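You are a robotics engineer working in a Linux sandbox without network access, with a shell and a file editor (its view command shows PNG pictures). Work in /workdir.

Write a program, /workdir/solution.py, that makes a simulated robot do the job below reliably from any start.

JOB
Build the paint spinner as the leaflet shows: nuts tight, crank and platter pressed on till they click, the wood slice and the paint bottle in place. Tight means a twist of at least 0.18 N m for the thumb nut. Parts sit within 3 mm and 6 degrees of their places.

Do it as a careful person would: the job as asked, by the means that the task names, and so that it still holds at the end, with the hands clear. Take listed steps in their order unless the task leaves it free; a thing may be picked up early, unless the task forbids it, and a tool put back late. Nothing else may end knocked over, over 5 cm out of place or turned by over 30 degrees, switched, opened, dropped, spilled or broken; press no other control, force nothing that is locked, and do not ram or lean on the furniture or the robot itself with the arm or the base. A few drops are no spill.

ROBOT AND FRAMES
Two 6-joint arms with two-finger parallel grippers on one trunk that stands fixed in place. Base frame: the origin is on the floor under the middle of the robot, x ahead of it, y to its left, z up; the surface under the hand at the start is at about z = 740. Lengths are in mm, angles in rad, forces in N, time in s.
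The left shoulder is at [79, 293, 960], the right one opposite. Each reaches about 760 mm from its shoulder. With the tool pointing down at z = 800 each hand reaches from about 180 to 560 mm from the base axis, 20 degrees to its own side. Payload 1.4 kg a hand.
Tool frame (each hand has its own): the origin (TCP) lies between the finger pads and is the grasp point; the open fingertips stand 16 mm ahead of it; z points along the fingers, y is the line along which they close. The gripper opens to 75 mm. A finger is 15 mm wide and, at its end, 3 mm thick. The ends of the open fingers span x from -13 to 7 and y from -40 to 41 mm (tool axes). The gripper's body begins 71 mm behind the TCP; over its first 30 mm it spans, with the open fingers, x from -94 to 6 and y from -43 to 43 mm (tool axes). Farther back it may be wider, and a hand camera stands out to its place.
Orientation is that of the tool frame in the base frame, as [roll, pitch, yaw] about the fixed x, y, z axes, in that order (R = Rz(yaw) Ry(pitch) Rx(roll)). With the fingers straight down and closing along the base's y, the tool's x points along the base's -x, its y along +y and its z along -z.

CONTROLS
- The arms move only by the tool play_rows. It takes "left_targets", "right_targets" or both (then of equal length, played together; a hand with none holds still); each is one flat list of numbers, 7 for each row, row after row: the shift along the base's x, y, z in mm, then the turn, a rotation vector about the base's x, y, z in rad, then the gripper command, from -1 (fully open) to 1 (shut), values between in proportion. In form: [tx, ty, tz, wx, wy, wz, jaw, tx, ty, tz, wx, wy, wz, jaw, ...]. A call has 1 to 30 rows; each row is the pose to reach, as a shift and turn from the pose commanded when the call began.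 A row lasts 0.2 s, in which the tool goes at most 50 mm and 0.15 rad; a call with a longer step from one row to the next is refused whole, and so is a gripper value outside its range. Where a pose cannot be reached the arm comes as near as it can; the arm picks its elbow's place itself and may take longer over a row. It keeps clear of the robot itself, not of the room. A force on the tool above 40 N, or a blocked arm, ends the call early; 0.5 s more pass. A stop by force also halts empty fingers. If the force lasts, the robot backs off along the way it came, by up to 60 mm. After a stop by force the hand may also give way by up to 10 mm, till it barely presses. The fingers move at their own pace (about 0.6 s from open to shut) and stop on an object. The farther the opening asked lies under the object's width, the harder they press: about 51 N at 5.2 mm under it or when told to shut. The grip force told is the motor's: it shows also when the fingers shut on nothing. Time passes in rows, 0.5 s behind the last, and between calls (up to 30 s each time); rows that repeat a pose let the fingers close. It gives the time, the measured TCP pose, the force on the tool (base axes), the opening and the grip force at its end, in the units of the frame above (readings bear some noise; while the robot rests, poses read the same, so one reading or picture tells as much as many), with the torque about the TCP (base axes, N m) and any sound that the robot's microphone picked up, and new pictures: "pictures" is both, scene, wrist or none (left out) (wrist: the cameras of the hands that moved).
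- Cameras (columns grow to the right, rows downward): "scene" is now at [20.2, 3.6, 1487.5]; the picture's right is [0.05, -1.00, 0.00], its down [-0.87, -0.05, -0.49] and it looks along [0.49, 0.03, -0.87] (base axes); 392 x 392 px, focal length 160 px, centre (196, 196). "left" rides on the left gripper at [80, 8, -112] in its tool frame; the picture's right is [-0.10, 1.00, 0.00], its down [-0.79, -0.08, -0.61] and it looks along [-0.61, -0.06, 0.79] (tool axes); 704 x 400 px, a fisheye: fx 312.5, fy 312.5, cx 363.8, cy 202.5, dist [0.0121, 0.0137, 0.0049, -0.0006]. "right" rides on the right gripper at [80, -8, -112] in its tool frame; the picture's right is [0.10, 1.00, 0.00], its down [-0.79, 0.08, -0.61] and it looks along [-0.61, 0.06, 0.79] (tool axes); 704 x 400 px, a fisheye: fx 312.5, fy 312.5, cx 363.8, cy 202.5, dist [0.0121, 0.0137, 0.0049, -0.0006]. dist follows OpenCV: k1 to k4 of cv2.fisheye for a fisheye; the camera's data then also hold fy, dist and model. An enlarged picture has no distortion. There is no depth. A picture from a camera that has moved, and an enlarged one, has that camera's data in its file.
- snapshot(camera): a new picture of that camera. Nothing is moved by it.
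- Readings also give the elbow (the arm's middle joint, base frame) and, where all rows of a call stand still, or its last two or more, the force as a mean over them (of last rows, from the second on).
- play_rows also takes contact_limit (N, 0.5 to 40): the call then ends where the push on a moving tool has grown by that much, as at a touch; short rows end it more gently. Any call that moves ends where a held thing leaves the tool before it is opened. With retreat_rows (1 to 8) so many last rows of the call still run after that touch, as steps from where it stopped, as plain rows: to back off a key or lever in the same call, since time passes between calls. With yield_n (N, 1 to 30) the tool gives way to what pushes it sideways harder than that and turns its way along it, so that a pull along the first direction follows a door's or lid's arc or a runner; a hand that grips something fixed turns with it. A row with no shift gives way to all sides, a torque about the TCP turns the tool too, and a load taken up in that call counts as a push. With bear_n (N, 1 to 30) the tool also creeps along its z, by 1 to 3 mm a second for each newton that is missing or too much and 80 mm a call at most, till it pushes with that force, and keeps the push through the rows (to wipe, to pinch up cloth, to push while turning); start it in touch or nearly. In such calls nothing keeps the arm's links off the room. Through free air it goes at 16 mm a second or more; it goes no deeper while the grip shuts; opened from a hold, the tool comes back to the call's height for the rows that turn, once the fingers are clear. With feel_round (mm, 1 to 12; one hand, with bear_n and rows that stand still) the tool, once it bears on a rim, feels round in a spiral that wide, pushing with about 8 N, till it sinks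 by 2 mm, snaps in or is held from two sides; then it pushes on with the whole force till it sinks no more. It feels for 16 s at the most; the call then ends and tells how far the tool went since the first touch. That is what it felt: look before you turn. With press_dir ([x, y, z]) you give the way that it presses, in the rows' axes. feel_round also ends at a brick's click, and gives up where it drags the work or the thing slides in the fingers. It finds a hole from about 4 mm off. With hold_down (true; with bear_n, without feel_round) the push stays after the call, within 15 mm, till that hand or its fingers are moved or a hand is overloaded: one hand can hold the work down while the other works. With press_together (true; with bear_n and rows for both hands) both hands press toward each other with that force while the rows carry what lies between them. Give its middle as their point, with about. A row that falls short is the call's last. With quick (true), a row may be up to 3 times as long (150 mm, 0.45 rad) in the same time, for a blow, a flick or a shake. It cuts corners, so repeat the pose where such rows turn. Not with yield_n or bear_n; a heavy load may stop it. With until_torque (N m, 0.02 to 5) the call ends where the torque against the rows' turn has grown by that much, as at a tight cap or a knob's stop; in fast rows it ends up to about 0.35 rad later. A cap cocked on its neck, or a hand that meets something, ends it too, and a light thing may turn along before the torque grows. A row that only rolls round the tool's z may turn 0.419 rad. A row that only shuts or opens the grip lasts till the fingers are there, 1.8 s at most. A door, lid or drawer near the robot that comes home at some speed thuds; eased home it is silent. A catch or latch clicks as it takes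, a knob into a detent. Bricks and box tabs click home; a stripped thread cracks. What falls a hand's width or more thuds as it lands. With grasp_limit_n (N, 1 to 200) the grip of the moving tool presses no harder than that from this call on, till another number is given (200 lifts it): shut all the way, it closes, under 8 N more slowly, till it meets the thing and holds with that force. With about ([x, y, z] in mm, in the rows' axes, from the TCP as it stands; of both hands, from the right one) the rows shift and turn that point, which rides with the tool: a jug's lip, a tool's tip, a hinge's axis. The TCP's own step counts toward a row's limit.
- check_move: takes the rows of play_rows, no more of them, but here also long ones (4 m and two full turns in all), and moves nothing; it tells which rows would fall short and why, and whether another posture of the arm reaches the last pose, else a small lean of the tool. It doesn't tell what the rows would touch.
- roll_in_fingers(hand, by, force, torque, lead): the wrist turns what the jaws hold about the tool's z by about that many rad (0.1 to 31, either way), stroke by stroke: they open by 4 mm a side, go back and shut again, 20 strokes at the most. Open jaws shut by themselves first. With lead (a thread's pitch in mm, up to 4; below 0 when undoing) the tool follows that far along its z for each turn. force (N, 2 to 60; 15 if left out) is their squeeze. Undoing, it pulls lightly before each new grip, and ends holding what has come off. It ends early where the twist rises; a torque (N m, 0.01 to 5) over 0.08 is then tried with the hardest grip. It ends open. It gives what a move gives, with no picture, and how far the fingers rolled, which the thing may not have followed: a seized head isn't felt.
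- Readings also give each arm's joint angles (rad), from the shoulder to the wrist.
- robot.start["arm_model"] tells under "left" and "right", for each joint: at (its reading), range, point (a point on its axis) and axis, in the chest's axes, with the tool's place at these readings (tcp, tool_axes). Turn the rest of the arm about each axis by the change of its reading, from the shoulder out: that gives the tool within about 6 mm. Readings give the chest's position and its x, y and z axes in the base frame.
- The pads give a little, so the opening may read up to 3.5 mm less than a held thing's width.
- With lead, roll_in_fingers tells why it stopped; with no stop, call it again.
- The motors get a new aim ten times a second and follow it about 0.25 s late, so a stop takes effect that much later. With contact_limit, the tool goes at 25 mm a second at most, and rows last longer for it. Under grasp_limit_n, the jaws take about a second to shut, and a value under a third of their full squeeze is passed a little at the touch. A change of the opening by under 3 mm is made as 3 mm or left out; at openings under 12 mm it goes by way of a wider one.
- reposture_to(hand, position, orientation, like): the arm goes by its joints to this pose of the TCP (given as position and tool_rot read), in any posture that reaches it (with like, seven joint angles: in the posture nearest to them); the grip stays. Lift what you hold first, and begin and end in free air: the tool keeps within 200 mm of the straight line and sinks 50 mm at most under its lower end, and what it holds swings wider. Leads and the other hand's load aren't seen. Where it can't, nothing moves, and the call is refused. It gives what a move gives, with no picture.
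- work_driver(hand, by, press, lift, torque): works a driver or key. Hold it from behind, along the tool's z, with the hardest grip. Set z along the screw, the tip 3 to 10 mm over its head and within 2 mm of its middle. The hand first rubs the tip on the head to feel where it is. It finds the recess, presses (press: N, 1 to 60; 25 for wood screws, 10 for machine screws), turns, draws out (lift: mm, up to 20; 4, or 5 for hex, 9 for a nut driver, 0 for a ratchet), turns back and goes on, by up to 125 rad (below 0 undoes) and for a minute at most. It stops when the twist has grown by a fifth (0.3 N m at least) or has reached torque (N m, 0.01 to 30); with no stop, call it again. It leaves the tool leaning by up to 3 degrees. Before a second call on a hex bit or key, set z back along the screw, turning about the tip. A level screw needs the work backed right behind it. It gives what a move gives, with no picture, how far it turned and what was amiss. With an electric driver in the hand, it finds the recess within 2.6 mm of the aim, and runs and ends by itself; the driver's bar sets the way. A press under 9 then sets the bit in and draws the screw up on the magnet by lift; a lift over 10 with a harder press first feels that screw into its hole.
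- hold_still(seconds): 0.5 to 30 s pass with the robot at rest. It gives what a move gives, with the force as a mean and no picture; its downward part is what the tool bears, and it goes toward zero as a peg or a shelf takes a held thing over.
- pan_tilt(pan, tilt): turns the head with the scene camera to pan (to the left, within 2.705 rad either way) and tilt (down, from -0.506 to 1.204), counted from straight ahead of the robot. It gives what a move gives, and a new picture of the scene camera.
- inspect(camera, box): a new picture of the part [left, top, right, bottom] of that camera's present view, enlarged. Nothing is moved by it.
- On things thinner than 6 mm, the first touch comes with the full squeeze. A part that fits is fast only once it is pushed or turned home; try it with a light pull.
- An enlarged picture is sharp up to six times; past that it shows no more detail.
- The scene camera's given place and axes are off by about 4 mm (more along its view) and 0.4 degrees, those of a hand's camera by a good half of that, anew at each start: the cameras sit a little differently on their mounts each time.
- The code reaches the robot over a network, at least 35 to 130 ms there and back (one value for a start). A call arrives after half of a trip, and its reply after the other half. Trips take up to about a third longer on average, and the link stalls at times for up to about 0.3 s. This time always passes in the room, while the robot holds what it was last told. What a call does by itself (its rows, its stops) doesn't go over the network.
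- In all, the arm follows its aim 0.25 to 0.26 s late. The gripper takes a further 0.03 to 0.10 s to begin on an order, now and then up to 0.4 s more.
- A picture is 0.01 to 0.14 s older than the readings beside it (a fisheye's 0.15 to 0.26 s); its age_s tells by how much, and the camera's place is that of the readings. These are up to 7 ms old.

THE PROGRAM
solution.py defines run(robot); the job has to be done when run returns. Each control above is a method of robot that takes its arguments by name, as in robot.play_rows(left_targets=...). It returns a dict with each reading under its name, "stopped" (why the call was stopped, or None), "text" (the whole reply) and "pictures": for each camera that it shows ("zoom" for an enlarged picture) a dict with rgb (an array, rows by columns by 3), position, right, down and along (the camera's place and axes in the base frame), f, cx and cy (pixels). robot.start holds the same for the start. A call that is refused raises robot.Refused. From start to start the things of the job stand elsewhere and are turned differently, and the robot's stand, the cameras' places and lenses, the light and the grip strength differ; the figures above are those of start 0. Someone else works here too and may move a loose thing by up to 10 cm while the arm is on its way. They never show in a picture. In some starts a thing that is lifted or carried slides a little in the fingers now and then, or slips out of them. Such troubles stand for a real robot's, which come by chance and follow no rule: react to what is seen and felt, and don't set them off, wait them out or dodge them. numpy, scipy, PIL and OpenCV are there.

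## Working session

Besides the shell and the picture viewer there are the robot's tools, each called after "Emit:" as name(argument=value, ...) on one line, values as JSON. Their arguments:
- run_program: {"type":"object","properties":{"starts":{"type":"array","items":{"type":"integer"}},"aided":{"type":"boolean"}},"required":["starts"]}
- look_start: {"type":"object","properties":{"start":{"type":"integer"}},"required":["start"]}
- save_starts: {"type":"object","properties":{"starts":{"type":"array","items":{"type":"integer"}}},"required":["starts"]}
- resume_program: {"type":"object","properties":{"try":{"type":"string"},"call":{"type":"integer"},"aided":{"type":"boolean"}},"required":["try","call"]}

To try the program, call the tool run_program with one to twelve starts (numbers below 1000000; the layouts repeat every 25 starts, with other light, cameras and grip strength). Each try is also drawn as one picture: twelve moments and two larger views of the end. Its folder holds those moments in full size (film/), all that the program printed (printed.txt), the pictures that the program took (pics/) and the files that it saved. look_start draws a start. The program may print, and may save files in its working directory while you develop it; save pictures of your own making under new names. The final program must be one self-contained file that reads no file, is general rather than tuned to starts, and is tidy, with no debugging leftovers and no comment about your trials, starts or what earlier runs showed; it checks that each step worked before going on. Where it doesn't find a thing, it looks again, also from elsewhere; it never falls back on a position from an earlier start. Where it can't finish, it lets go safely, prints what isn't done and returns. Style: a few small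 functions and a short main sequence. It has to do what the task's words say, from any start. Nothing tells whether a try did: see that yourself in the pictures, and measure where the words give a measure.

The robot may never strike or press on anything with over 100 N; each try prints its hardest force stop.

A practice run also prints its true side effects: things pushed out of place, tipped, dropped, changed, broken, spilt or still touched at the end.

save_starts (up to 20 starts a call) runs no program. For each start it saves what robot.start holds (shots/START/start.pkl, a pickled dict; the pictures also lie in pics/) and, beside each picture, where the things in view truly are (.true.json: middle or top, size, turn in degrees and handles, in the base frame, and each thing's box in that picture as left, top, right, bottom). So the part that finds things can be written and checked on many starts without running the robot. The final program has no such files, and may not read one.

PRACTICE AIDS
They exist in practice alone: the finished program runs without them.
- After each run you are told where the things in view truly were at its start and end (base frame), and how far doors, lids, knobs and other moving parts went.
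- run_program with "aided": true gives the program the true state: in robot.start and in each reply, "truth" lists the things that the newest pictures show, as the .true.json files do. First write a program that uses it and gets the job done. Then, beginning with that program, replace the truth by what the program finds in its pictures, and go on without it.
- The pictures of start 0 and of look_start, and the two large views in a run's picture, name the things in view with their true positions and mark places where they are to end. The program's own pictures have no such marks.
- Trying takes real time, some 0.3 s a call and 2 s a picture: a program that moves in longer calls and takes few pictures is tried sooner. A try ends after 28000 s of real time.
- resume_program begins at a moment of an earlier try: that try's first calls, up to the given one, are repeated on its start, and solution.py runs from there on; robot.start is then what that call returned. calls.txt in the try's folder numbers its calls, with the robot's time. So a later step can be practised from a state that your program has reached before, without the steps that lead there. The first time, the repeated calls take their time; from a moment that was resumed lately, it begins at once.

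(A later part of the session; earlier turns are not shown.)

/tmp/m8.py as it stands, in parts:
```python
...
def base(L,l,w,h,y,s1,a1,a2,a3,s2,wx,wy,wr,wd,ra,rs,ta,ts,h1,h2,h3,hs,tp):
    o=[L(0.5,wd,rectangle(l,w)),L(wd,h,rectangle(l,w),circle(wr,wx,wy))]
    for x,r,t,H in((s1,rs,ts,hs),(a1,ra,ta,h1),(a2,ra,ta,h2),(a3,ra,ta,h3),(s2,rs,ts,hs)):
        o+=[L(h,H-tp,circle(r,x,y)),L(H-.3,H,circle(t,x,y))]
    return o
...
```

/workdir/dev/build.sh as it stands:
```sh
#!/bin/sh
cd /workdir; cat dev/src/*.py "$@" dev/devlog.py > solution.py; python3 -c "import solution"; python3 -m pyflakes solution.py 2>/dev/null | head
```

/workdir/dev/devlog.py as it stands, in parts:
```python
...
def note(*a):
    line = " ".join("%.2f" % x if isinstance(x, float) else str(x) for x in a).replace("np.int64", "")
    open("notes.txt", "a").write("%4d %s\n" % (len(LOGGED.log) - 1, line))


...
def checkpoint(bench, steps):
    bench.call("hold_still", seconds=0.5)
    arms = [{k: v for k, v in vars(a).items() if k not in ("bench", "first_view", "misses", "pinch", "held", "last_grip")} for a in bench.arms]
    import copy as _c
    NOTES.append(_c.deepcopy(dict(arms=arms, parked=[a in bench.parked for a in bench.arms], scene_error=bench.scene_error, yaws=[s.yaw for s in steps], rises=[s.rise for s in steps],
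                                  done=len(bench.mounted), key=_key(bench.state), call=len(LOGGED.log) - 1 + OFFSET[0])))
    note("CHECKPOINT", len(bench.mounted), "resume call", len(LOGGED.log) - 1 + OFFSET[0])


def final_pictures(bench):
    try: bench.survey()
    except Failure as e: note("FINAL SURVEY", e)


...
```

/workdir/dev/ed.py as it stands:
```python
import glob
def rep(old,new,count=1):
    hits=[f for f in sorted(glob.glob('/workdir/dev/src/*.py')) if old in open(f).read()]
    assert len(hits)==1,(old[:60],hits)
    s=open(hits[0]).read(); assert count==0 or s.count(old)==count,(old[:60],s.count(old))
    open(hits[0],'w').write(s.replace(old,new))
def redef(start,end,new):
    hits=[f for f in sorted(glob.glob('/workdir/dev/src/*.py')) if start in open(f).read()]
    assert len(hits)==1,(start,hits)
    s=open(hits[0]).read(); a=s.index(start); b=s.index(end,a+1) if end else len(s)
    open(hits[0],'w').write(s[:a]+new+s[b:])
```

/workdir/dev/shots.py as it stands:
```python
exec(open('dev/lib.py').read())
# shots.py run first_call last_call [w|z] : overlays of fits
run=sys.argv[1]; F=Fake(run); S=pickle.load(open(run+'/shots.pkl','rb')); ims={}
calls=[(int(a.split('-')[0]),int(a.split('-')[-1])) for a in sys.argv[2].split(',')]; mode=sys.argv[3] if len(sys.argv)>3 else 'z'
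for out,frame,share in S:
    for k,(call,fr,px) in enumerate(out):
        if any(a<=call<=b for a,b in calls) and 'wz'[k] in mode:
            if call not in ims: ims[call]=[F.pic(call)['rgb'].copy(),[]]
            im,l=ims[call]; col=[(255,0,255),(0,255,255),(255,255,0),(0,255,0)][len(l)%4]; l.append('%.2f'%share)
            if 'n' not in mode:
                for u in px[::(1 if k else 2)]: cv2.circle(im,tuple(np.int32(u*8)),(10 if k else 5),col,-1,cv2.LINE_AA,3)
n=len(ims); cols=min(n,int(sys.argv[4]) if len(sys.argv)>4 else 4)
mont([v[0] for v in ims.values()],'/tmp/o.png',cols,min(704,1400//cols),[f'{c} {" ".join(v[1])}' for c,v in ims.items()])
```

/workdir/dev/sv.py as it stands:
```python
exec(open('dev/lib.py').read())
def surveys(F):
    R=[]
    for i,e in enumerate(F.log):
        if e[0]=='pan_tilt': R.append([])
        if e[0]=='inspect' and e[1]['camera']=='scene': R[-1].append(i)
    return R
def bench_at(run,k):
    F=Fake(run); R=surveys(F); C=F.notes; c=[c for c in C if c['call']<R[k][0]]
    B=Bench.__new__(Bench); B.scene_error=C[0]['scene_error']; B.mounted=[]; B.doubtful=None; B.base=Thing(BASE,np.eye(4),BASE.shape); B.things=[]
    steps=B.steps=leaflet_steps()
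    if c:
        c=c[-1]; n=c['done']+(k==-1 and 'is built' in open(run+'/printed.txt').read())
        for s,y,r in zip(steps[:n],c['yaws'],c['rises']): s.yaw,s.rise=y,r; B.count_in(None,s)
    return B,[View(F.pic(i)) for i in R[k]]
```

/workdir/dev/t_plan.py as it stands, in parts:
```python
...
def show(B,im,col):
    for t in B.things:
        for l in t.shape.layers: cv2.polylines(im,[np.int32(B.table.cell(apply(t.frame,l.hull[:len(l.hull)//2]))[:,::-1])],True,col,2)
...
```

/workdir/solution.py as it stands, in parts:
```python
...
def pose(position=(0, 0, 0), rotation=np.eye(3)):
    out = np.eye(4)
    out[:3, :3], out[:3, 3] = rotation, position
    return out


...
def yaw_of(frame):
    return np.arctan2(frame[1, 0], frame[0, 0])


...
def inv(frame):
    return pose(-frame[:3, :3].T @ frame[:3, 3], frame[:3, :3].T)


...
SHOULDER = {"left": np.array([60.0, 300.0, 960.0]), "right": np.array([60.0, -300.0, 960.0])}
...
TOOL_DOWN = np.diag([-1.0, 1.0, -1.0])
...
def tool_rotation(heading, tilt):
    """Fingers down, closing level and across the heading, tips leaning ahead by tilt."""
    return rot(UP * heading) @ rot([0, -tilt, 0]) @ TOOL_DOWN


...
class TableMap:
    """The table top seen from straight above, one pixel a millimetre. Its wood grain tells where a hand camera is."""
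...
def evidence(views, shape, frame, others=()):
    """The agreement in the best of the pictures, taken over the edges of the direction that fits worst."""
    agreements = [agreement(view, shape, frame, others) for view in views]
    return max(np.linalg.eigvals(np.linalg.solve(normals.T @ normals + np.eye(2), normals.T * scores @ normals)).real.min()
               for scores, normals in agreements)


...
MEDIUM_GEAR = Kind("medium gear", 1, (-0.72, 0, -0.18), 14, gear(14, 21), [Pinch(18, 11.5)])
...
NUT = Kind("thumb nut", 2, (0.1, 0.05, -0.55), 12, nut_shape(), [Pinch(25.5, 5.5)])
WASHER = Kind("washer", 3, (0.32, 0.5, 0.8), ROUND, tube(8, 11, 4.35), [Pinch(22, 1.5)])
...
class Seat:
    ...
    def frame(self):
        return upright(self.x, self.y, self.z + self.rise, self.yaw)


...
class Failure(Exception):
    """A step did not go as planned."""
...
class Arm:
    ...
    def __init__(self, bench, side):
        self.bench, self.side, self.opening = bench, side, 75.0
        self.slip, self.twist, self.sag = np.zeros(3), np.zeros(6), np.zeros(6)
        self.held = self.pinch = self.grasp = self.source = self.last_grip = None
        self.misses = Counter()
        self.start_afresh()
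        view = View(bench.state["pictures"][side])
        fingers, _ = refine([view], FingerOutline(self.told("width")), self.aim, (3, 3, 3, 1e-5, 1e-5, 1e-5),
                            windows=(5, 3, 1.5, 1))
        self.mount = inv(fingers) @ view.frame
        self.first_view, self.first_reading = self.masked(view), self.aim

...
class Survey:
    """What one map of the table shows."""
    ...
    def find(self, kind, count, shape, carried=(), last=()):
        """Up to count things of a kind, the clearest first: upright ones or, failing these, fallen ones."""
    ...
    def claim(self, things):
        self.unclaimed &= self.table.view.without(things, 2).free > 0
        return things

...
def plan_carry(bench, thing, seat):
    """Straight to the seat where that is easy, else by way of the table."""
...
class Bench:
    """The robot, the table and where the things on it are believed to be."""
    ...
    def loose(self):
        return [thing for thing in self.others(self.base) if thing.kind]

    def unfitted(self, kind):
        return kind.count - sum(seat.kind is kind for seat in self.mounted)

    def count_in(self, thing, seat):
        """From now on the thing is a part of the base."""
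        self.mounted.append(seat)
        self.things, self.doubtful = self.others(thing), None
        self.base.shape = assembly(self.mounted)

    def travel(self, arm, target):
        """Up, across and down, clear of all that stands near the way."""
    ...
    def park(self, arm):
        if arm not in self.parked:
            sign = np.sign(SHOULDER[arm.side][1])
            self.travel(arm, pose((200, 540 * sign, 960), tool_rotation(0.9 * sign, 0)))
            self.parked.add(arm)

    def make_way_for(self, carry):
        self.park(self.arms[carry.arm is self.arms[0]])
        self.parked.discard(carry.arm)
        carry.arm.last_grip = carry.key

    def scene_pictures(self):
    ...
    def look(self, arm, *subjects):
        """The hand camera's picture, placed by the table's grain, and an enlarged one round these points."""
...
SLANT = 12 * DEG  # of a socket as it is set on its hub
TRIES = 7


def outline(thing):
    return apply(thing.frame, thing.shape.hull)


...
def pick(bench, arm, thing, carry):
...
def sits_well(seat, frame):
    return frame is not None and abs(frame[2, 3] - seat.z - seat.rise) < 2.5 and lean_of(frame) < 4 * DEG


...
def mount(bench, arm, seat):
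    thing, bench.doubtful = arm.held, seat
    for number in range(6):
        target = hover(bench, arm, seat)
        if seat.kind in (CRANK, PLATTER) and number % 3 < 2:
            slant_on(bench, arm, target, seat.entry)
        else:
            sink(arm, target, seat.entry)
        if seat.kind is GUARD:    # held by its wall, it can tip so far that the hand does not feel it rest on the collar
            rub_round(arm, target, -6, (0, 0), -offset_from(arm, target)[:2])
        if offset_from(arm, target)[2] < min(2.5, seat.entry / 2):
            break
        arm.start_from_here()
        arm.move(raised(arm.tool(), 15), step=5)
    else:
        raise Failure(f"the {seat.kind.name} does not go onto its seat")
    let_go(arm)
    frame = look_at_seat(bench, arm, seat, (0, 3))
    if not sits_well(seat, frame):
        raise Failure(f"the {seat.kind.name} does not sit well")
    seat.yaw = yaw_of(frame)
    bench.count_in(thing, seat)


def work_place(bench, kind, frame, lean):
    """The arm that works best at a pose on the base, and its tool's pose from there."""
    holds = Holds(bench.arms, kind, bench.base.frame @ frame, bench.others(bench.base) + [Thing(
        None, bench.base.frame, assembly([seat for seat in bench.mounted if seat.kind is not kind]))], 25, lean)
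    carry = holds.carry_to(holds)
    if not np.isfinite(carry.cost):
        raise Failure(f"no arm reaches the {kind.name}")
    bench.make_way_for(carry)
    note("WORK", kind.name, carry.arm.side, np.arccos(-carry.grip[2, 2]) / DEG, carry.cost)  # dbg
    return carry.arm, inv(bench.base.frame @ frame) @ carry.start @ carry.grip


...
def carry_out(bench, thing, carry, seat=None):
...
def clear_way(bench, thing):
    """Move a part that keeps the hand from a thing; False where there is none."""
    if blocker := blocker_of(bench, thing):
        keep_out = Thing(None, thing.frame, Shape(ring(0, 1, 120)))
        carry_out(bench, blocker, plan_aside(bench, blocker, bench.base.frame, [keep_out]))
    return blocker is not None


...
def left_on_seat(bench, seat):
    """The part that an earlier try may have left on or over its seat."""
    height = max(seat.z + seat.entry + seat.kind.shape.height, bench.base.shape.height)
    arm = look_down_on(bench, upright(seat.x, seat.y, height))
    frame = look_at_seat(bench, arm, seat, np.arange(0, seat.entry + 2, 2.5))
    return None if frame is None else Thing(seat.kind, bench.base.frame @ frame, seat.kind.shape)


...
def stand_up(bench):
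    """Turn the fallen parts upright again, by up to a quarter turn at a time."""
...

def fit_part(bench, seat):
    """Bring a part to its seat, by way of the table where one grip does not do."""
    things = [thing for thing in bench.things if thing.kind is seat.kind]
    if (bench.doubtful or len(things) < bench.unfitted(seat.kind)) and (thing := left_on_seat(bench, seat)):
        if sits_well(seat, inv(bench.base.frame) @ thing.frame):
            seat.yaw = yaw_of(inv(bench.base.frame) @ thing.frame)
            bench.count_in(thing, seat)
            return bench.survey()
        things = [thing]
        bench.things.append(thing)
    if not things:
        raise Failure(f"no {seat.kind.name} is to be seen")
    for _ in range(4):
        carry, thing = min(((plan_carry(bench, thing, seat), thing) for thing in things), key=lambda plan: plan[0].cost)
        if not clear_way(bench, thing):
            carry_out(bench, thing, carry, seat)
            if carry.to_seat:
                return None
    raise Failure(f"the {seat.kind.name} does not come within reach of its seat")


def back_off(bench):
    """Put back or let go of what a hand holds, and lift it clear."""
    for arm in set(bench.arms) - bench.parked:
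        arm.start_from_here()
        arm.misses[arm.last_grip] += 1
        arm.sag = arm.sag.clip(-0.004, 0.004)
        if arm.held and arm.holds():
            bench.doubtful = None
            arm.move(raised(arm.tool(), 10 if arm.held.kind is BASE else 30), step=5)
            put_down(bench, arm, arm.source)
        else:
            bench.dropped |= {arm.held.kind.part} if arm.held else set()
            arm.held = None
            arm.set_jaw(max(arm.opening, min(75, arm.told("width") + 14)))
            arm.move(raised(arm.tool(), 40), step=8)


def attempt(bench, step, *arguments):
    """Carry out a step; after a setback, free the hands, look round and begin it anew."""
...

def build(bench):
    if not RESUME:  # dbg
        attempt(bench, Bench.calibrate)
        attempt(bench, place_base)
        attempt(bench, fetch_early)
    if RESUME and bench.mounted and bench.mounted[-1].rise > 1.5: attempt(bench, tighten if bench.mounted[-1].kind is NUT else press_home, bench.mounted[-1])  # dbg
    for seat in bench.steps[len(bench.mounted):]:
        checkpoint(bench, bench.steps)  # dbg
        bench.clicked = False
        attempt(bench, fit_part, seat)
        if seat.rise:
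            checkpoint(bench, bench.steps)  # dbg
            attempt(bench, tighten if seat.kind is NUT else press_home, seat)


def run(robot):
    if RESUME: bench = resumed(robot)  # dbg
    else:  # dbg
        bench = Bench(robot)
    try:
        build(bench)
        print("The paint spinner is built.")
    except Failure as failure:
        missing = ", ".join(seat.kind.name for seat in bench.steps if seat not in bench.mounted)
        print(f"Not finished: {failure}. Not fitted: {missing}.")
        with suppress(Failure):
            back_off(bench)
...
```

```bash
cd /workdir; cat > /tmp/e.py <<'E'
exec(open('dev/ed.py').read())
rep('''    def make_way_for(self, carry):
        self.park(self.arms[carry.arm is self.arms[0]])
        self.parked.discard(carry.arm)
        carry.arm.last_grip = carry.key
''','''    def make_way_for(self, arm, grip=None):
        self.park(self.arms[arm is self.arms[0]])
        self.parked.discard(arm)
        arm.last_grip = grip
''')
rep("    bench.make_way_for(carry)\n    note(\"WORK\"","    bench.make_way_for(carry.arm, carry.key)\n    note(\"WORK\"")
rep("    bench.make_way_for(carry)\n    pick(","    bench.make_way_for(arm, carry.key)\n    pick(")
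rep('''    def unfitted(self, kind):''','''    def found(self, kind):
        return [thing for thing in self.things if thing.kind is kind]

    def unfitted(self, kind):''')
rep('''            sign = np.sign(SHOULDER[arm.side][1])
            self.travel(arm, pose((200, 540 * sign, 960), tool_rotation(0.9 * sign, 0)))
''','''            self.travel(arm, pose((200, 540 * arm.sign, 960), tool_rotation(0.9 * arm.sign, 0)))
''')
rep('''        self.bench, self.side, self.opening = bench, side, 75.0
''','''        self.bench, self.side, self.sign, self.opening = bench, side, np.sign(SHOULDER[side][1]), 75.0
''')
redef("def fit_part(bench, seat):","def back_off(bench):",'''def look_round(bench, kind):
    """Search with the hands' cameras, from several places, for a part that the scene camera does not show."""
    for (x, y), arm in itertools.product(LOOKOUTS, bench.arms):
        bench.make_way_for(arm)
        arm.opening = 75
        bench.travel(arm, pose((x, y * arm.sign, 930), TOOL_DOWN))
        survey = Survey(TableMap(bench.look(arm, outline(bench.base))[:1]), bench.top)
        survey.claim(bench.things)
        bench.things += [thing for thing in survey.find(kind, 1, kind.shape)
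                         if evidence([survey.table.view], thing.shape, thing.frame) > 0.2]
        note("LOOKOUT", kind.name, arm.side, x, y, [t.frame[:2, 3] for t in bench.loose() if t.kind.part is kind])  # dbg
        if any(thing.kind.part is kind for thing in bench.loose()):
            stand_up(bench)
        if bench.found(kind):
            return bench.found(kind)
    raise Failure(f"no {kind.name} is to be seen")


def fit_part(bench, seat):
    """Bring a part to its seat, by way of the table where one grip does not do."""
    unsure = bench.doubtful or len(bench.found(seat.kind)) < bench.unfitted(seat.kind)
    thing = left_on_seat(bench, seat) if unsure else None
    if thing is None:
        things = bench.found(seat.kind) or look_round(bench, seat.kind)
    elif sits_well(seat, inv(bench.base.frame) @ thing.frame):
        bench.count_in(thing, seat, inv(bench.base.frame) @ thing.frame)
        bench.survey()
        return
    else:
        things = [thing]
        bench.things.append(thing)
    for _ in range(4):
        carry, thing = min(((plan_carry(bench, thing, seat), thing) for thing in things), key=lambda plan: plan[0].cost)
        if not clear_way(bench, thing):
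            carry_out(bench, thing, carry, seat)
            if carry.to_seat:
                return
    raise Failure(f"the {seat.kind.name} does not come within reach of its seat")


''')
rep('''    seat.yaw = yaw_of(frame)
    bench.count_in(thing, seat)
''','''    bench.count_in(thing, seat, frame)
''')
rep('''    def count_in(self, thing, seat):
        """From now on the thing is a part of the base."""
''','''    def count_in(self, thing, seat, frame):
        """From now on the thing, at this pose on the base, is a part of it."""
        seat.yaw = yaw_of(frame)
''')
rep("TRIES = 7\n","LOOKOUTS = (300, 280), (460, 430), (460, 130)\nTRIES = 9\n")
redef("def build(bench):",None,'''def build(bench):
    for step in Bench.calibrate, place_base, fetch_early:
        attempt(bench, step)
    for seat in bench.steps:
        checkpoint(bench, bench.steps)  # dbg
        bench.clicked = False
        attempt(bench, fit_part, seat)
        if seat.rise:
            attempt(bench, tighten if seat.kind is NUT else press_home, seat)


def run(robot):
    bench = Bench(robot)
    try:
        build(bench)
        print("The paint spinner is built.")
    except Failure as failure:
        missing = ", ".join(seat.kind.name for seat in bench.steps if seat not in bench.mounted)
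        print(f"Not finished: {failure}. Not fitted: {missing or 'nothing'}.")
        with suppress(Failure):
            back_off(bench)
    for arm in bench.arms:
        with suppress(Failure):
            bench.park(arm)
    final_pictures(bench)  # dbg
''')
E
python /tmp/e.py
sed -i 's/bench.call("hold_still", seconds=0.5)$/pass/' dev/devlog.py
sed -i 's/B.count_in(None,s)/B.count_in(None,s,s.frame())/' dev/sv.py
cat > dev/exp11.py <<'E'

_map = Bench.map_table
def _hide(self, views, kinds):
    _map(self, views, kinds)
    self.hidden = [t for t in self.things if t.kind in (WASHER, MEDIUM_GEAR)]
    self.things = [t for t in self.things if t not in self.hidden]
Bench.map_table = _hide
_steps = leaflet_steps
def leaflet_steps(): return _steps()[:5]
def place_base(bench): pass
def fetch_early(bench): pass
E
dev/build.sh dev/exp11.py; grep -n "RESUME" solution.py | head
```

```text
2024:RESUME, OFFSET = False, [0]
2034:    note("RESUMED", c["done"], np.abs(c["key"] - _key(robot.start)).sum())
2082:    global LOGGED, RESUME
2083:    RESUME = robot.start["time_s"] > 5
```

Emit:
run_program(starts=[205])

```text
start 205: the program ran to its end; ended at 420 s after 312 calls; force stops 0; side effects: none; picture: runs/032_start205/film.png
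truly, at the start (base frame, mm): spinner base middle [507.0, 73.0, 770.0], turned -93.0 degrees; thick washer middle [501.0, 282.0, 744.0], turned -131.0 degrees; large gear middle [380.0, 405.0, 759.0], turned -92.0 degrees; thick washer middle [455.0, 446.0, 744.0], turned 167.0 degrees; medium gear middle [313.0, 281.0, 750.0], turned -119.0 degrees; thick washer middle [299.0, 416.0, 744.0], turned 94.0 degrees; small gear middle [398.0, 295.0, 759.0], turned 37.0 degrees; spacer sleeve middle [606.0, 339.0, 751.0], turned 179.0 degrees; spacer sleeve middle [211.0, 307.0, 751.0], turned -121.0 degrees; gear cover middle [383.0, 84.0, 746.0], turned -92.0 degrees; splash guard middle [468.0, -167.0, 757.0], turned -88.0 degrees; bare wood slice middle [332.0, -147.0, 748.0], turned -127.0 degrees; paint dropper bottle middle [508.0, -346.0, 779.0], turned -83.0 degrees; thumb nut middle [226.0, -117.0, 746.0], turned 172.0 degrees; thumb nut middle [250.0, -229.0, 746.0], turned -98.0 degrees; crank middle [233.0, -172.0, 759.0], turned -4.0 degrees
truly, at the end (base frame, mm): spinner base middle [507.0, 73.0, 770.0], turned -93.0 degrees; large gear middle [515.0, 133.0, 785.0], turned -123.0 degrees; medium gear middle [512.0, 66.0, 776.0], turned -140.0 degrees; thick washer middle [510.0, 24.0, 762.0], turned 32.0 degrees; small gear middle [398.0, 295.0, 759.0], turned 37.0 degrees; spacer sleeve middle [606.0, 339.0, 751.0], turned 179.0 degrees; gear cover middle [383.0, 84.0, 746.0], turned -92.0 degrees; splash guard middle [468.0, -167.0, 757.0], turned -88.0 degrees; bare wood slice middle [332.0, -147.0, 748.0], turned -127.0 degrees; paint dropper bottle middle [508.0, -346.0, 779.0], turned -83.0 degrees; thumb nut middle [226.0, -117.0, 746.0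], turned 172.0 degrees; thumb nut middle [250.0, -229.0, 746.0], turned -98.0 degrees; crank middle [233.0, -172.0, 759.0], turned -4.0 degrees; platter middle [292.0, -47.0, 750.0], turned -60.0 degrees
Setback: the washer is not where it was
Setback: the base is not where it was
The paint spinner is built.
real time 513, cpu 143, rss 420
```

```bash
cd /workdir; grep -n -E "SETBACK|CARRY|RETRY|SIDE|TEXT|LOOKOUT|NO FIX|SEATED|WORK" runs/032_start205/notes.txt | cut -c1-170; grep -B8 SETBACK runs/032_start205/notes.txt | cut -c1-170
```

```text
5:  13 WORK point to push on left 20.00 4.74
8:  17  SEATED washer [ 0.4 -0.1 -0.6] 3.04 -0.17 0.07
10:  21 LOOKOUT washer left 300 280 [array([447.3, 443.3])]
11:  21 CARRY washer left 20.00 True [447.3 443.3] [509.2 130.8] 3.84
43:  58  SEATED washer [ 0.4 -0.2 -0. ] 0.15 0.11 0.62
45:  58 WORK point to push on left 20.00 6.43
48:  62  SEATED washer [ 0.1 -0.   2.6] 0.32 -0.47 0.03
50:  66 LOOKOUT washer left 300 280 [array([493.6, 280.3])]
51:  66 CARRY washer left 20.00 True [493.6 280.3] [505.3  64.2] 4.15
54:  70 SETBACK the washer is not where it was
55:  70 RETRY 2
57:  84 WORK point to push on left 20.00 6.49
60:  89  SEATED washer [ 0.2 -0.1  3. ] 1.49 -0.08 0.07
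62:  93 LOOKOUT washer left 300 280 [array([590.7, 267.3])]
63:  93 CARRY washer left 37.00 True [590.7 267.3] [505.4  64.2] 9.14
88: 124  SEATED washer [ 0.  -0.4  0.3] 0.63 0.68 0.65
90: 124 WORK point to push on left 20.00 9.55
93: 128  SEATED washer [ 0.1 -0.   2.7] 0.92 -0.53 0.02
95: 132 LOOKOUT washer left 300 280 [array([292.1, 413.9])]
96: 132 CARRY washer left 30.00 True [292.1 413.9] [503.1  22.2] 6.66
120: 159 SETBACK the base is not where it was
121: 159 RETRY 2
129: 185 WORK point to push on left 30.00 9.58
132: 190  SEATED washer [ 0.  -0.1  0.4] 0.85 0.08 0.01
134: 194 LOOKOUT washer left 300 280 [array([296.7, 419.6])]
135: 194 CARRY washer left 20.00 True [296.7 419.6] [503.6  20.7] 6.92
164: 229  SEATED washer [-0.  -0.2  0. ] 0.22 -0.23 0.63
166: 229 CARRY large gear left 20.00 True [373.  403.1] [509.2 130.8] 3.56
192: 261  SEATED large gear [ 0.2  0.1 -0.7] 0.07 -0.05 0.66
194: 261 WORK point to push on left 20.00 6.60
197: 265  SEATED medium gear [-0.1  0.4 20.2] 1.47 -4.76 -0.01
199: 269 LOOKOUT medium gear left 300 280 [array([306.1, 279.3])]
200: 269 CARRY medium gear left 20.00 True [306.1 279.3] [505.2  64.1] 4.26
224: 299  SEATED medium gear [-0.2  0.3  0.3] 0.26 5.01 0.53
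  61   fix 61 ((219), 232) [-20.3   1.2   1.3] [-3.2  0.2  1.5]
  62   see base [-0.2 -0.3 -0.1] 0.07 ev0.64 0.71
  62  SEATED washer [ 0.1 -0.   2.6] 0.32 -0.47 0.03
  65   fix 65 ((327), 342) [-21.1   0.    2.8] [-3.6 -0.3  1.4]
  66 LOOKOUT washer left 300 280 [array([493.6, 280.3])]
  66 CARRY washer left 20.00 True [493.6 280.3] [505.3  64.2] 4.15
  69   fix 69 ((266), 278) [-21.5  -0.7   3.3] [-3.2 -0.4  1.4]
  70   see washer [ -1.  -10.1  -0. ] -0.19 ev-0.01 0.23
  70 SETBACK the washer is not where it was
--
 153   see base [-0.4 -7.1  0.5] 1.59 ev0.28 0.49
 153  hover [-3.5  8.6 20.3] [ 0.5  0.2 -1.6]
 154   settle [-3.7  0.6 -1.2] [ 0.2  0.7 -0.1] [ 0.4  3.1 -1.1 -8.   3.3  1.7]
 155   settle [-1.8  0.2  0. ] [ 0.2  0.2 -0.1] [ 0.1  2.6  0.2 -6.3  2.4  1.9]
 156   settle [ 0.6 -0.9  0.7] [-0.1 -0.3 -0. ] [-0.2  2.2  0.5 -5.2  2.6  1.7]
 158   fix 158 ((57), 61) [-20.4  -6.3  11.1] [-1.7 -1.1  1.3]
 159   grasp [-0.2 -0.1  0.5] [-0.   0.1 -0.1] 0.74 20.80
 159   see base [ 2.9  1.8 -0.7] -1.25 ev0.08 0.42
 159 SETBACK the base is not where it was
```

```bash
cd /workdir; awk '$1>=146 && $1<=159' runs/032_start205/notes.txt | cut -c1-170; echo; awk '$1>=570 && $1<=598' runs/030_start208/notes.txt | cut -c1-170; python dev/shots.py runs/032_start205 153,159 w 2; cp /tmp/o.png /tmp/o1.png;  python dev/shots.py runs/030_start208 598 w 2; python -c "
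import cv2,numpy as np
a,b=cv2.imread('/tmp/o1.png'),cv2.imread('/tmp/o.png'); w=max(a.shape[1],b.shape[1])
cv2.imwrite('/tmp/o.png',np.vstack([np.pad(x,((0,0),(0,w-x.shape[1]),(0,0))) for x in (a,b)]))"
```

```text
 146  width 20.80 58.20 [-1.5, -0.7, 2.2]
 148   fix 148 ((313), 322) [-21.8  -3.3   2.8] [-3.4 -0.6  1.4]
 149   see washer [2.9 2.  0.2] 0.27 ev0.51 0.78
 149  picked [-0.7  0.2 -0.1] [-0.2 -0.1 -0.2]
 152   fix 152 ((32), 43) [-21.4  -5.7   7.5] [-2.4 -0.5  1.3]
 153   grasp [-0.3 -0.   0.3] [ 0.  -0.9  0.1] 0.74 20.80
 153   see base [-0.4 -7.1  0.5] 1.59 ev0.28 0.49
 153  hover [-3.5  8.6 20.3] [ 0.5  0.2 -1.6]
 154   settle [-3.7  0.6 -1.2] [ 0.2  0.7 -0.1] [ 0.4  3.1 -1.1 -8.   3.3  1.7]
 155   settle [-1.8  0.2  0. ] [ 0.2  0.2 -0.1] [ 0.1  2.6  0.2 -6.3  2.4  1.9]
 156   settle [ 0.6 -0.9  0.7] [-0.1 -0.3 -0. ] [-0.2  2.2  0.5 -5.2  2.6  1.7]
 158   fix 158 ((57), 61) [-20.4  -6.3  11.1] [-1.7 -1.1  1.3]
 159   grasp [-0.2 -0.1  0.5] [-0.   0.1 -0.1] 0.74 20.80
 159   see base [ 2.9  1.8 -0.7] -1.25 ev0.08 0.42
 159 SETBACK the base is not where it was
 159 RETRY 2

 571   circled [ 1.8  0.4 13.7] [1.8, -0.8, 4.5]
 575   fix 575 ((376), 376) [13.2  0.1 -3.1] [ 3.5  1.  -0.9]
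 576   grasp [-1.4  0.4  2.8] [-1.3  4.   0.6] 0.60 41.10
 576   see base [0.9 2.7 0.1] 0.00 ev0.34 0.69
 576  hover [ 6.2  1.3 22.1] [ 1.8  4.2 -0.3]
 577   settle [1.2 1.4 3.8] [-0.1 -0.1  0.2] [ 0.2 -2.3 -4.3  0.8  0.4 -2.9]
 578   settle [0.8 0.7 0.5] [ 0.  -0.2  0.1] [ 1.  -3.6 -5.4  2.7  0.4 -3.2]
 580   fix 580 ((325), 327) [12.5 -2.  -3.8] [ 3.6  1.  -1.1]
 581   grasp [ 2.  -0.4 -3.3] [ 0.5  2.4 -0.5] 0.77 41.10
 581   see base [-0.2  0.1  0.2] -0.00 ev0.46 0.69
 581  hover [ 0.1 -1.6  8.2] [-0.9  2.3 -0.1]
 582   settle [ 0.9 -0.2  0.8] [-0.5  0.1 -0.1] [ 1.  -3.6 -5.4  2.7  0.4 -3.2]
 584   fix 584 ((344), 350) [12.2 -2.4 -3.4] [ 3.6  1.  -1.2]
 585   grasp [-0.   0.   0.1] [ 0.3 -0.  -0.1] 0.74 41.10
 585   see base [ 0.2 -0.3 -0.1] 0.02 ev0.43 0.66
 585  hover [ 0.  -1.4  6.5] [-0.3  0.4  0. ]
 586   sink [-0.9 -0.3 21.8] [-0.4, 0.5, 6.1]
 587   peck [-0.5  1.  29.5] [-1.1, -0.3, -2.0]
 588   sink [ 0.8  0.7 21.7] [-2.6, 1.1, 3.6]
 589   peck [-0.1 -0.2 29.3] [0.2, -1.2, -1.1]
 590   sink [ 0.6 -0.9 22. ] [0.5, -0.3, 5.3]
 591   sink [ 0.8 -0.7 21.6] [0.8, -0.1, 7.0]
 593   circled [ 1.3 -2.6 22.8] [3.0, -0.8, 4.0]
 597   fix 597 ((358), 359) [12.1 -1.7 -3. ] [ 3.4  1.  -1.1]
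 598   grasp [ 0.  0. -0.] [-0.   0.1 -0. ] 0.75 41.10
 598   see base [ 1.3  5.  -0.2] -0.02 ev0.17 0.64
 598 SETBACK the base is not where it was
 598 RETRY 2Traceback (most recent call last):
  File "/workdir/dev/shots.py", line 13, in <module>
    mont([v[0] for v in ims.values()],'/tmp/o.png',cols,min(704,1400//cols),[f'{c} {" ".join(v[1])}' for c,v in ims.items()])
                                                                ~~~~^^~~~~
ZeroDivisionError: integer division or modulo by zero
Traceback (most recent call last):
  File "/workdir/dev/shots.py", line 13, in <module>
    mont([v[0] for v in ims.values()],'/tmp/o.png',cols,min(704,1400//cols),[f'{c} {" ".join(v[1])}' for c,v in ims.items()])
                                                                ~~~~^^~~~~
ZeroDivisionError: integer division or modulo by zero
```

View /tmp/o.png

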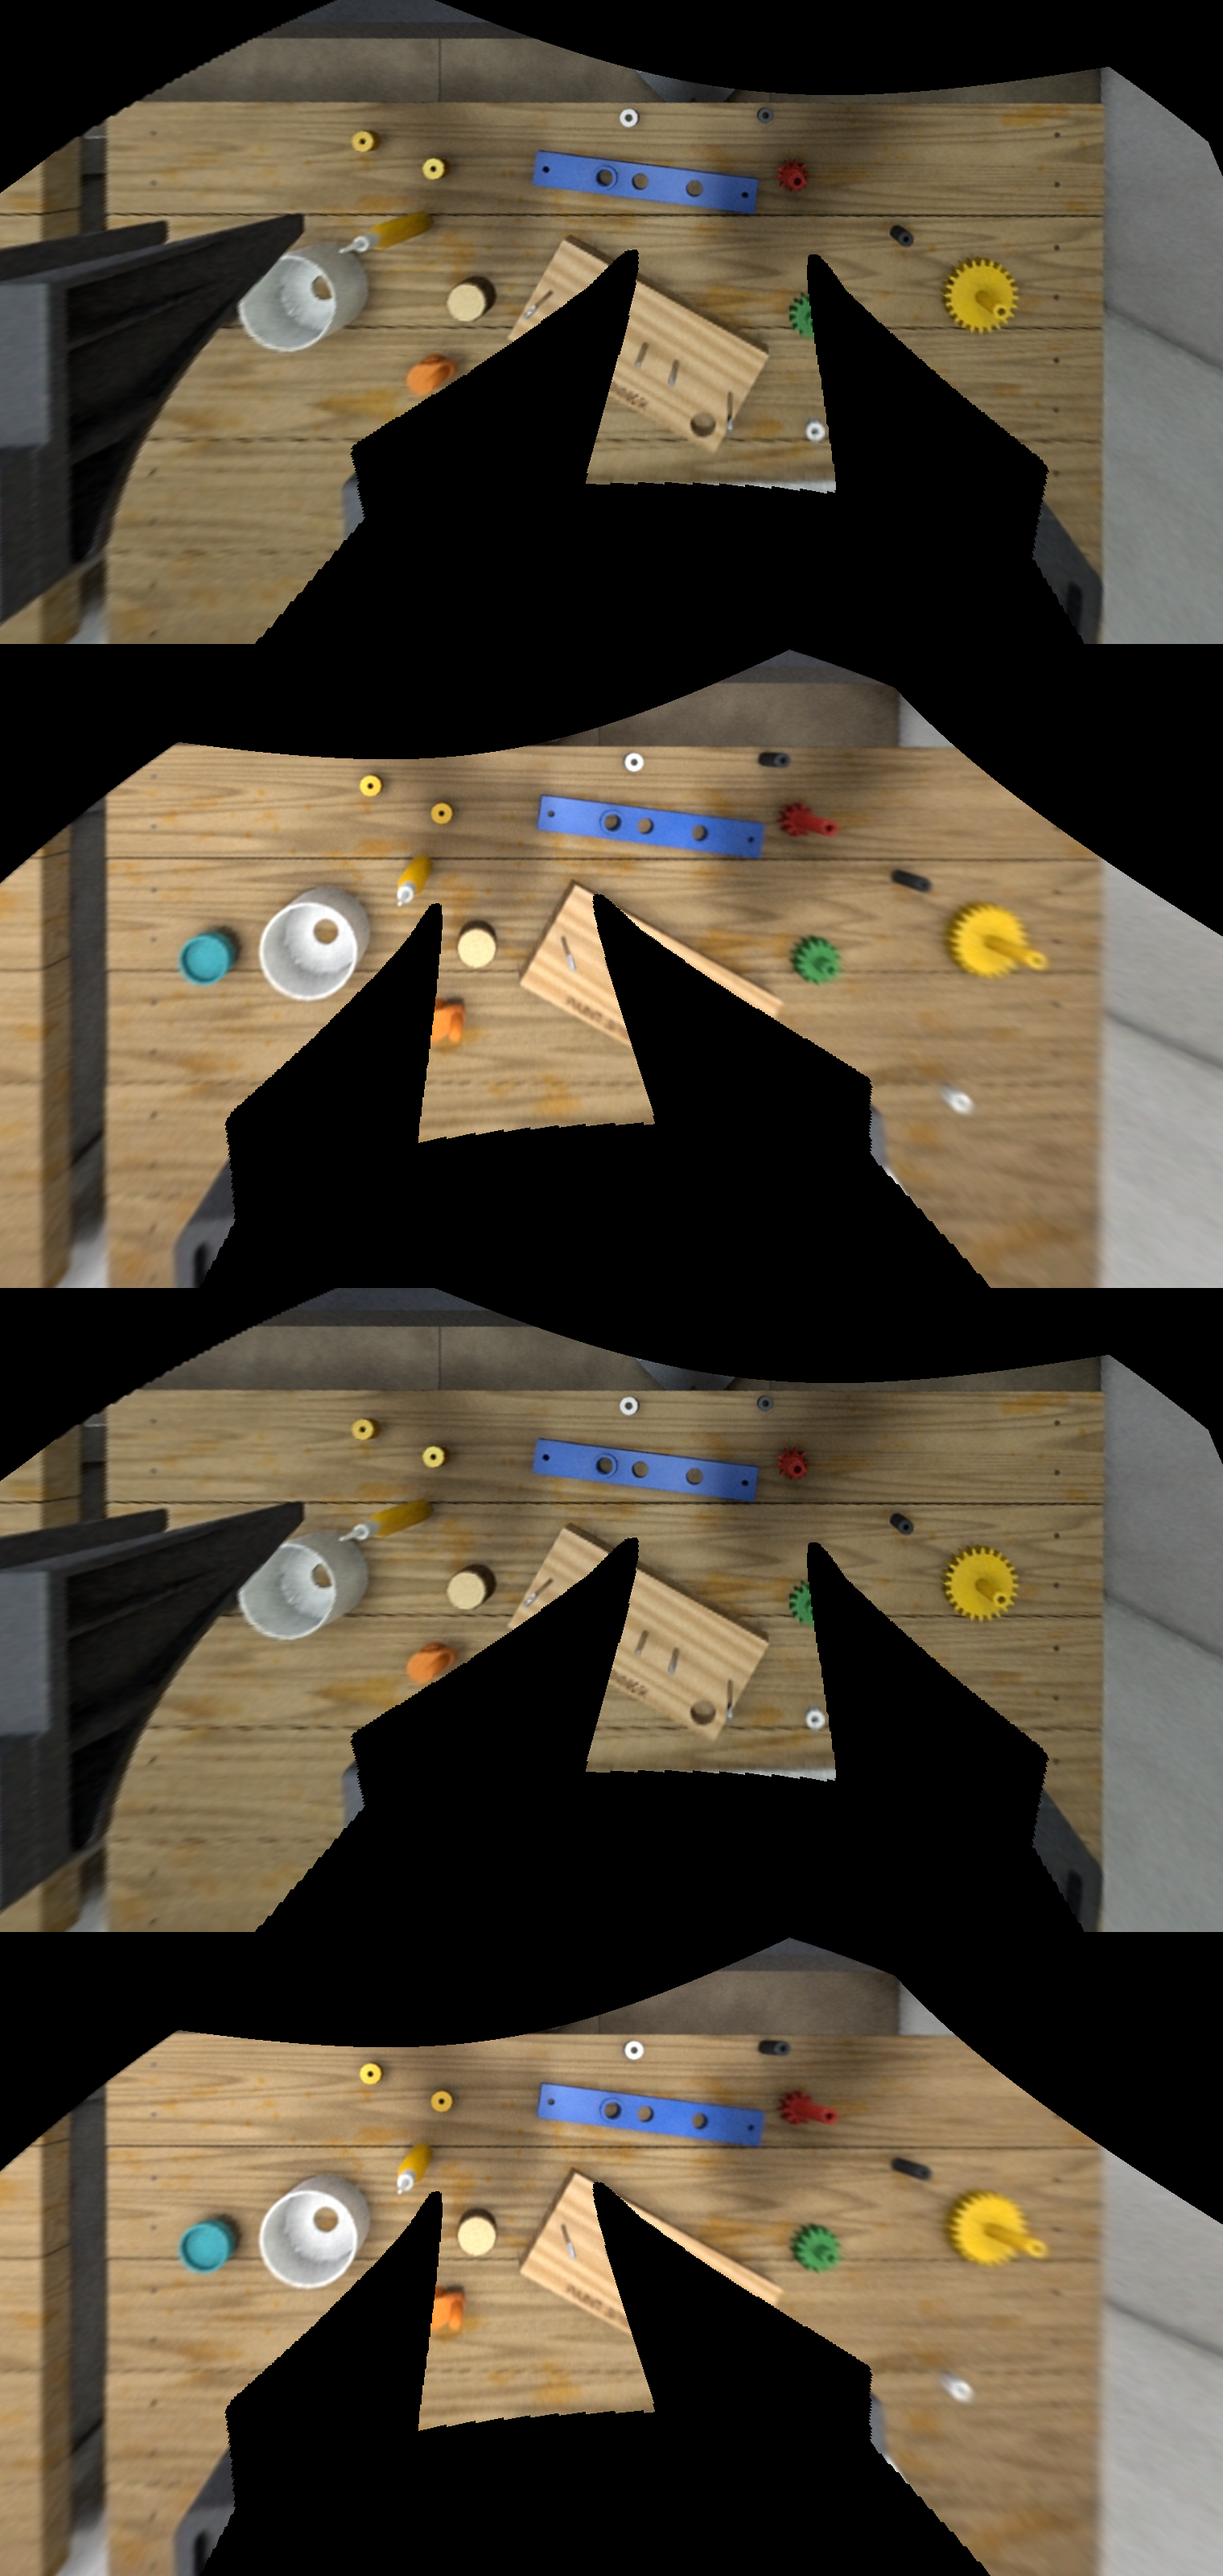

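```bash
cd /workdir; python dev/shots.py runs/032_start205 152,158 w 2; cp /tmp/o.png /tmp/o1.png;  python dev/shots.py runs/030_start208 584,597 w 2; python -c "
import cv2,numpy as np
a,b=cv2.imread('/tmp/o1.png'),cv2.imread('/tmp/o.png'); w=max(a.shape[1],b.shape[1])
cv2.imwrite('/tmp/o2.png',np.vstack([np.pad(x,((0,0),(0,w-x.shape[1]),(0,0))) for x in (a,b)]))"; awk '$1>=520 && $1<=571' runs/030_start208/notes.txt | cut -c1-170; awk '$1>=598 && $1<=690' runs/030_start208/notes.txt | grep -E "CARRY|hover|sink|circled|SEATED|peck" | cut -c1-170
```

```text
 520   fix 520 ((366), 366) [12.8 -0.5 -3.1] [ 3.5  0.9 -1. ]
 521   grasp [-0.   0.  -0.1] [-0.3 -0.   0. ] 0.78 41.10
 521   see base [-0.1 -0.  -0.1] -0.00 ev0.67 0.76
 521  hover [ 1.7  2.1 10.3] [ 0.6 -0.2 -0.2]
 522   settle [ 0.3 -0.9  1.3] [-0.2 -0.2 -0.2] [ 1.5  2.  -5.7  2.   0.3 -1.9]
 524   fix 524 ((345), 352) [12.3 -1.5 -3.1] [ 3.5  0.8 -1.2]
 525   grasp [ 0.1 -0.  -0. ] [ 0.4  0.  -0.1] 0.78 41.10
 525   see base [ 0.1  0.  -0. ] 0.01 ev0.66 0.75
 525  hover [ 0.5 -0.9  5.7] [-0.7  0.2 -0. ]
 526   sink [ 0.2 -0.3 18.9] [-1.2, -1.3, 5.0]
 527   sink [ 0.4 -0.7 16.9] [-0.7, -0.7, 6.2]
 529   circled [ 0.9 -2.  17. ] [0.4, -0.5, 4.7]
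 533   fix 533 ((376), 378) [12.3 -1.8 -4.1] [ 3.6  0.7 -1.2]
 534   grasp [ 0.2 -0.  -0.8] [-0.2  4.7 -0.1] 0.69 41.10
 534   see base [0.3 1.2 0.1] -0.03 ev0.54 0.73
 534  hover [ 0.6 -3.  19.2] [-0.4  4.8  0. ]
 535   settle [ 0.  -0.1  0.7] [-0.2 -0.1 -0.2] [ 1.5  2.  -5.7  2.   0.3 -1.9]
 537   fix 537 ((336), 337) [12.1 -2.1 -3.6] [ 3.6  1.  -1.2]
 538   grasp [0.3 0.1 0.5] [-0.2  1.   0.1] 0.78 41.10
 538   see base [ 0.1 -0.1  0. ] 0.03 ev0.42 0.66
 538  hover [-0.9 -0.6  6.3] [0.3 1.3 0.2]
 539   settle [-0.7  0.4  0.1] [-0.  -0.1 -0. ] [ 1.5  2.  -5.7  2.   0.3 -1.9]
 541   fix 541 ((333), 335) [12.1 -2.  -2.7] [ 3.5  1.  -1.2]
 542   grasp [-0.1 -0.   0. ] [ 0.  -0.1  0. ] 0.78 41.10
 542   see base [-0.1 -0.1 -0. ] 0.02 ev0.40 0.66
 542  hover [0.2 0.9 7.8] [ 0.1 -0.1 -0.1]
 543   sink [-0.6  0.1 22.7] [-0.2, -0.1, 4.9]
 544   peck [ 0.3  0.9 28.9] [-0.6, -0.3, -1.5]
 545   sink [ 1.6 -0.3 22.3] [-2.0, 0.9, 5.4]
 546   peck [ 0.1  0.4 29. ] [1.5, -0.4, -0.8]
 547   sink [-0.5  0.8 22.4] [-1.5, 0.7, 6.9]
 548   sink [-0.7 -0.2 22.3] [1.3, -0.7, 8.9]
 550   circled [-0.6 -4.  21.6] [2.5, 0.2, 2.1]
 554   fix 554 ((316), 318) [12.8 -0.8 -3.1] [ 3.4  0.9 -1. ]
 555   grasp [-0.1  0.1 -0.1] [ 0.1 -1.1 -0. ] 0.78 41.10
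 555   see base [0.1 0.  0. ] -0.06 ev0.20 0.65
 555  hover [-1.   3.4 22.7] [-0.3 -1.1  0.3]
 556   settle [ 1.3 -1.   3.4] [-0.3 -0.8 -0.3] [ 1.5  2.  -5.7  2.   0.3 -1.9]
 557   settle [-1.   0.3  2.3] [-0.2 -0.1  0. ] [ 1.2 -0.2 -4.6  0.6  0.7 -2.8]
 559   fix 559 ((350), 352) [13.6  0.4 -3.6] [ 3.5  0.9 -0.9]
 560   grasp [ 0.  0. -0.] [-0.1  0.   0. ] 0.78 41.10
 560   see base [-0.9 -2.3  0.1] -0.03 ev0.40 0.62
 560  hover [-4.1  1.1  4. ] [-0.1  0.1  0.2]
 561   settle [-1.7 -0.7  1.8] [-0.1 -0.1 -0.2] [ 1.2 -0.2 -4.6  0.6  0.7 -2.8]
 562   settle [ 0.9 -1.8  2.2] [-0.2 -0.2 -0.1] [ 0.6 -2.  -3.1  0.3  0.7 -2.8]
 563   settle [-0.6  0.5 -1.3] [-0.1 -0.  -0. ] [ 0.2 -2.3 -4.3  0.8  0.4 -2.9]
 565   fix 565 ((338), 343) [13.3  0.4 -4.2] [ 3.4  0.9 -0.9]
 566   grasp [-0.1 -0.   0.1] [ 0.2  0.  -0.1] 0.77 41.10
 566   see base [ 0.  -0.2 -0.2] 0.06 ev0.39 0.63
 566  hover [0.5 0.7 8. ] [-0.   0.1 -0. ]
 567   sink [ 0.1 -0.1 19.2] [0.3, -1.5, 3.2]
 568   sink [ 0.6  0.3 14.1] [-0.1, -0.8, 5.1]
 569   sink [ 0.8 -0.1 12.4] [-1.3, 0.9, 5.6]
 571   circled [ 1.8  0.4 13.7] [1.8, -0.8, 4.5]
 625 CARRY cover left 0.00 True [491.7 392.3] [443.5  70.2] 3.11
 646  hover [-0.9  3.9 22.6] [ 0.6  0.5 -0. ]
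 652  hover [ 0.1 -0.9  6.2] [-0.7 -0.1 -0.1]
 653   sink [-0.7  0.3 22.4] [0.8, -0.9, 5.3]
 654   peck [ 2.6 -1.  30.6] [0.4, 0.2, -2.8]
 655   sink [ 1.4 -0.2 22.2] [2.1, -0.7, 7.0]
 656   peck [-0.4  0.8 28. ] [-0.1, -0.3, -1.2]
 657   sink [-0.9  0.6 22.3] [0.3, 0.2, 3.4]
 658   sink [-0.7  0.5 21.7] [-1.0, 0.6, 5.7]
 660   circled [ 0.4  1.4 11.4] [3.6, -2.6, -2.1]
 661   sink [0.6 0.3 3.5] [0.3, 0.4, 2.2]
 662   sink [ 0.1 -0.1 -2. ] [-1.3, 1.0, 3.4]
 668  SEATED cover [1.  0.6 0.4] 3.76 0.08 0.49
 669 CARRY thumb nut right 10.00 False [ 482.  -329.2] [360. -90.] 9.33
```

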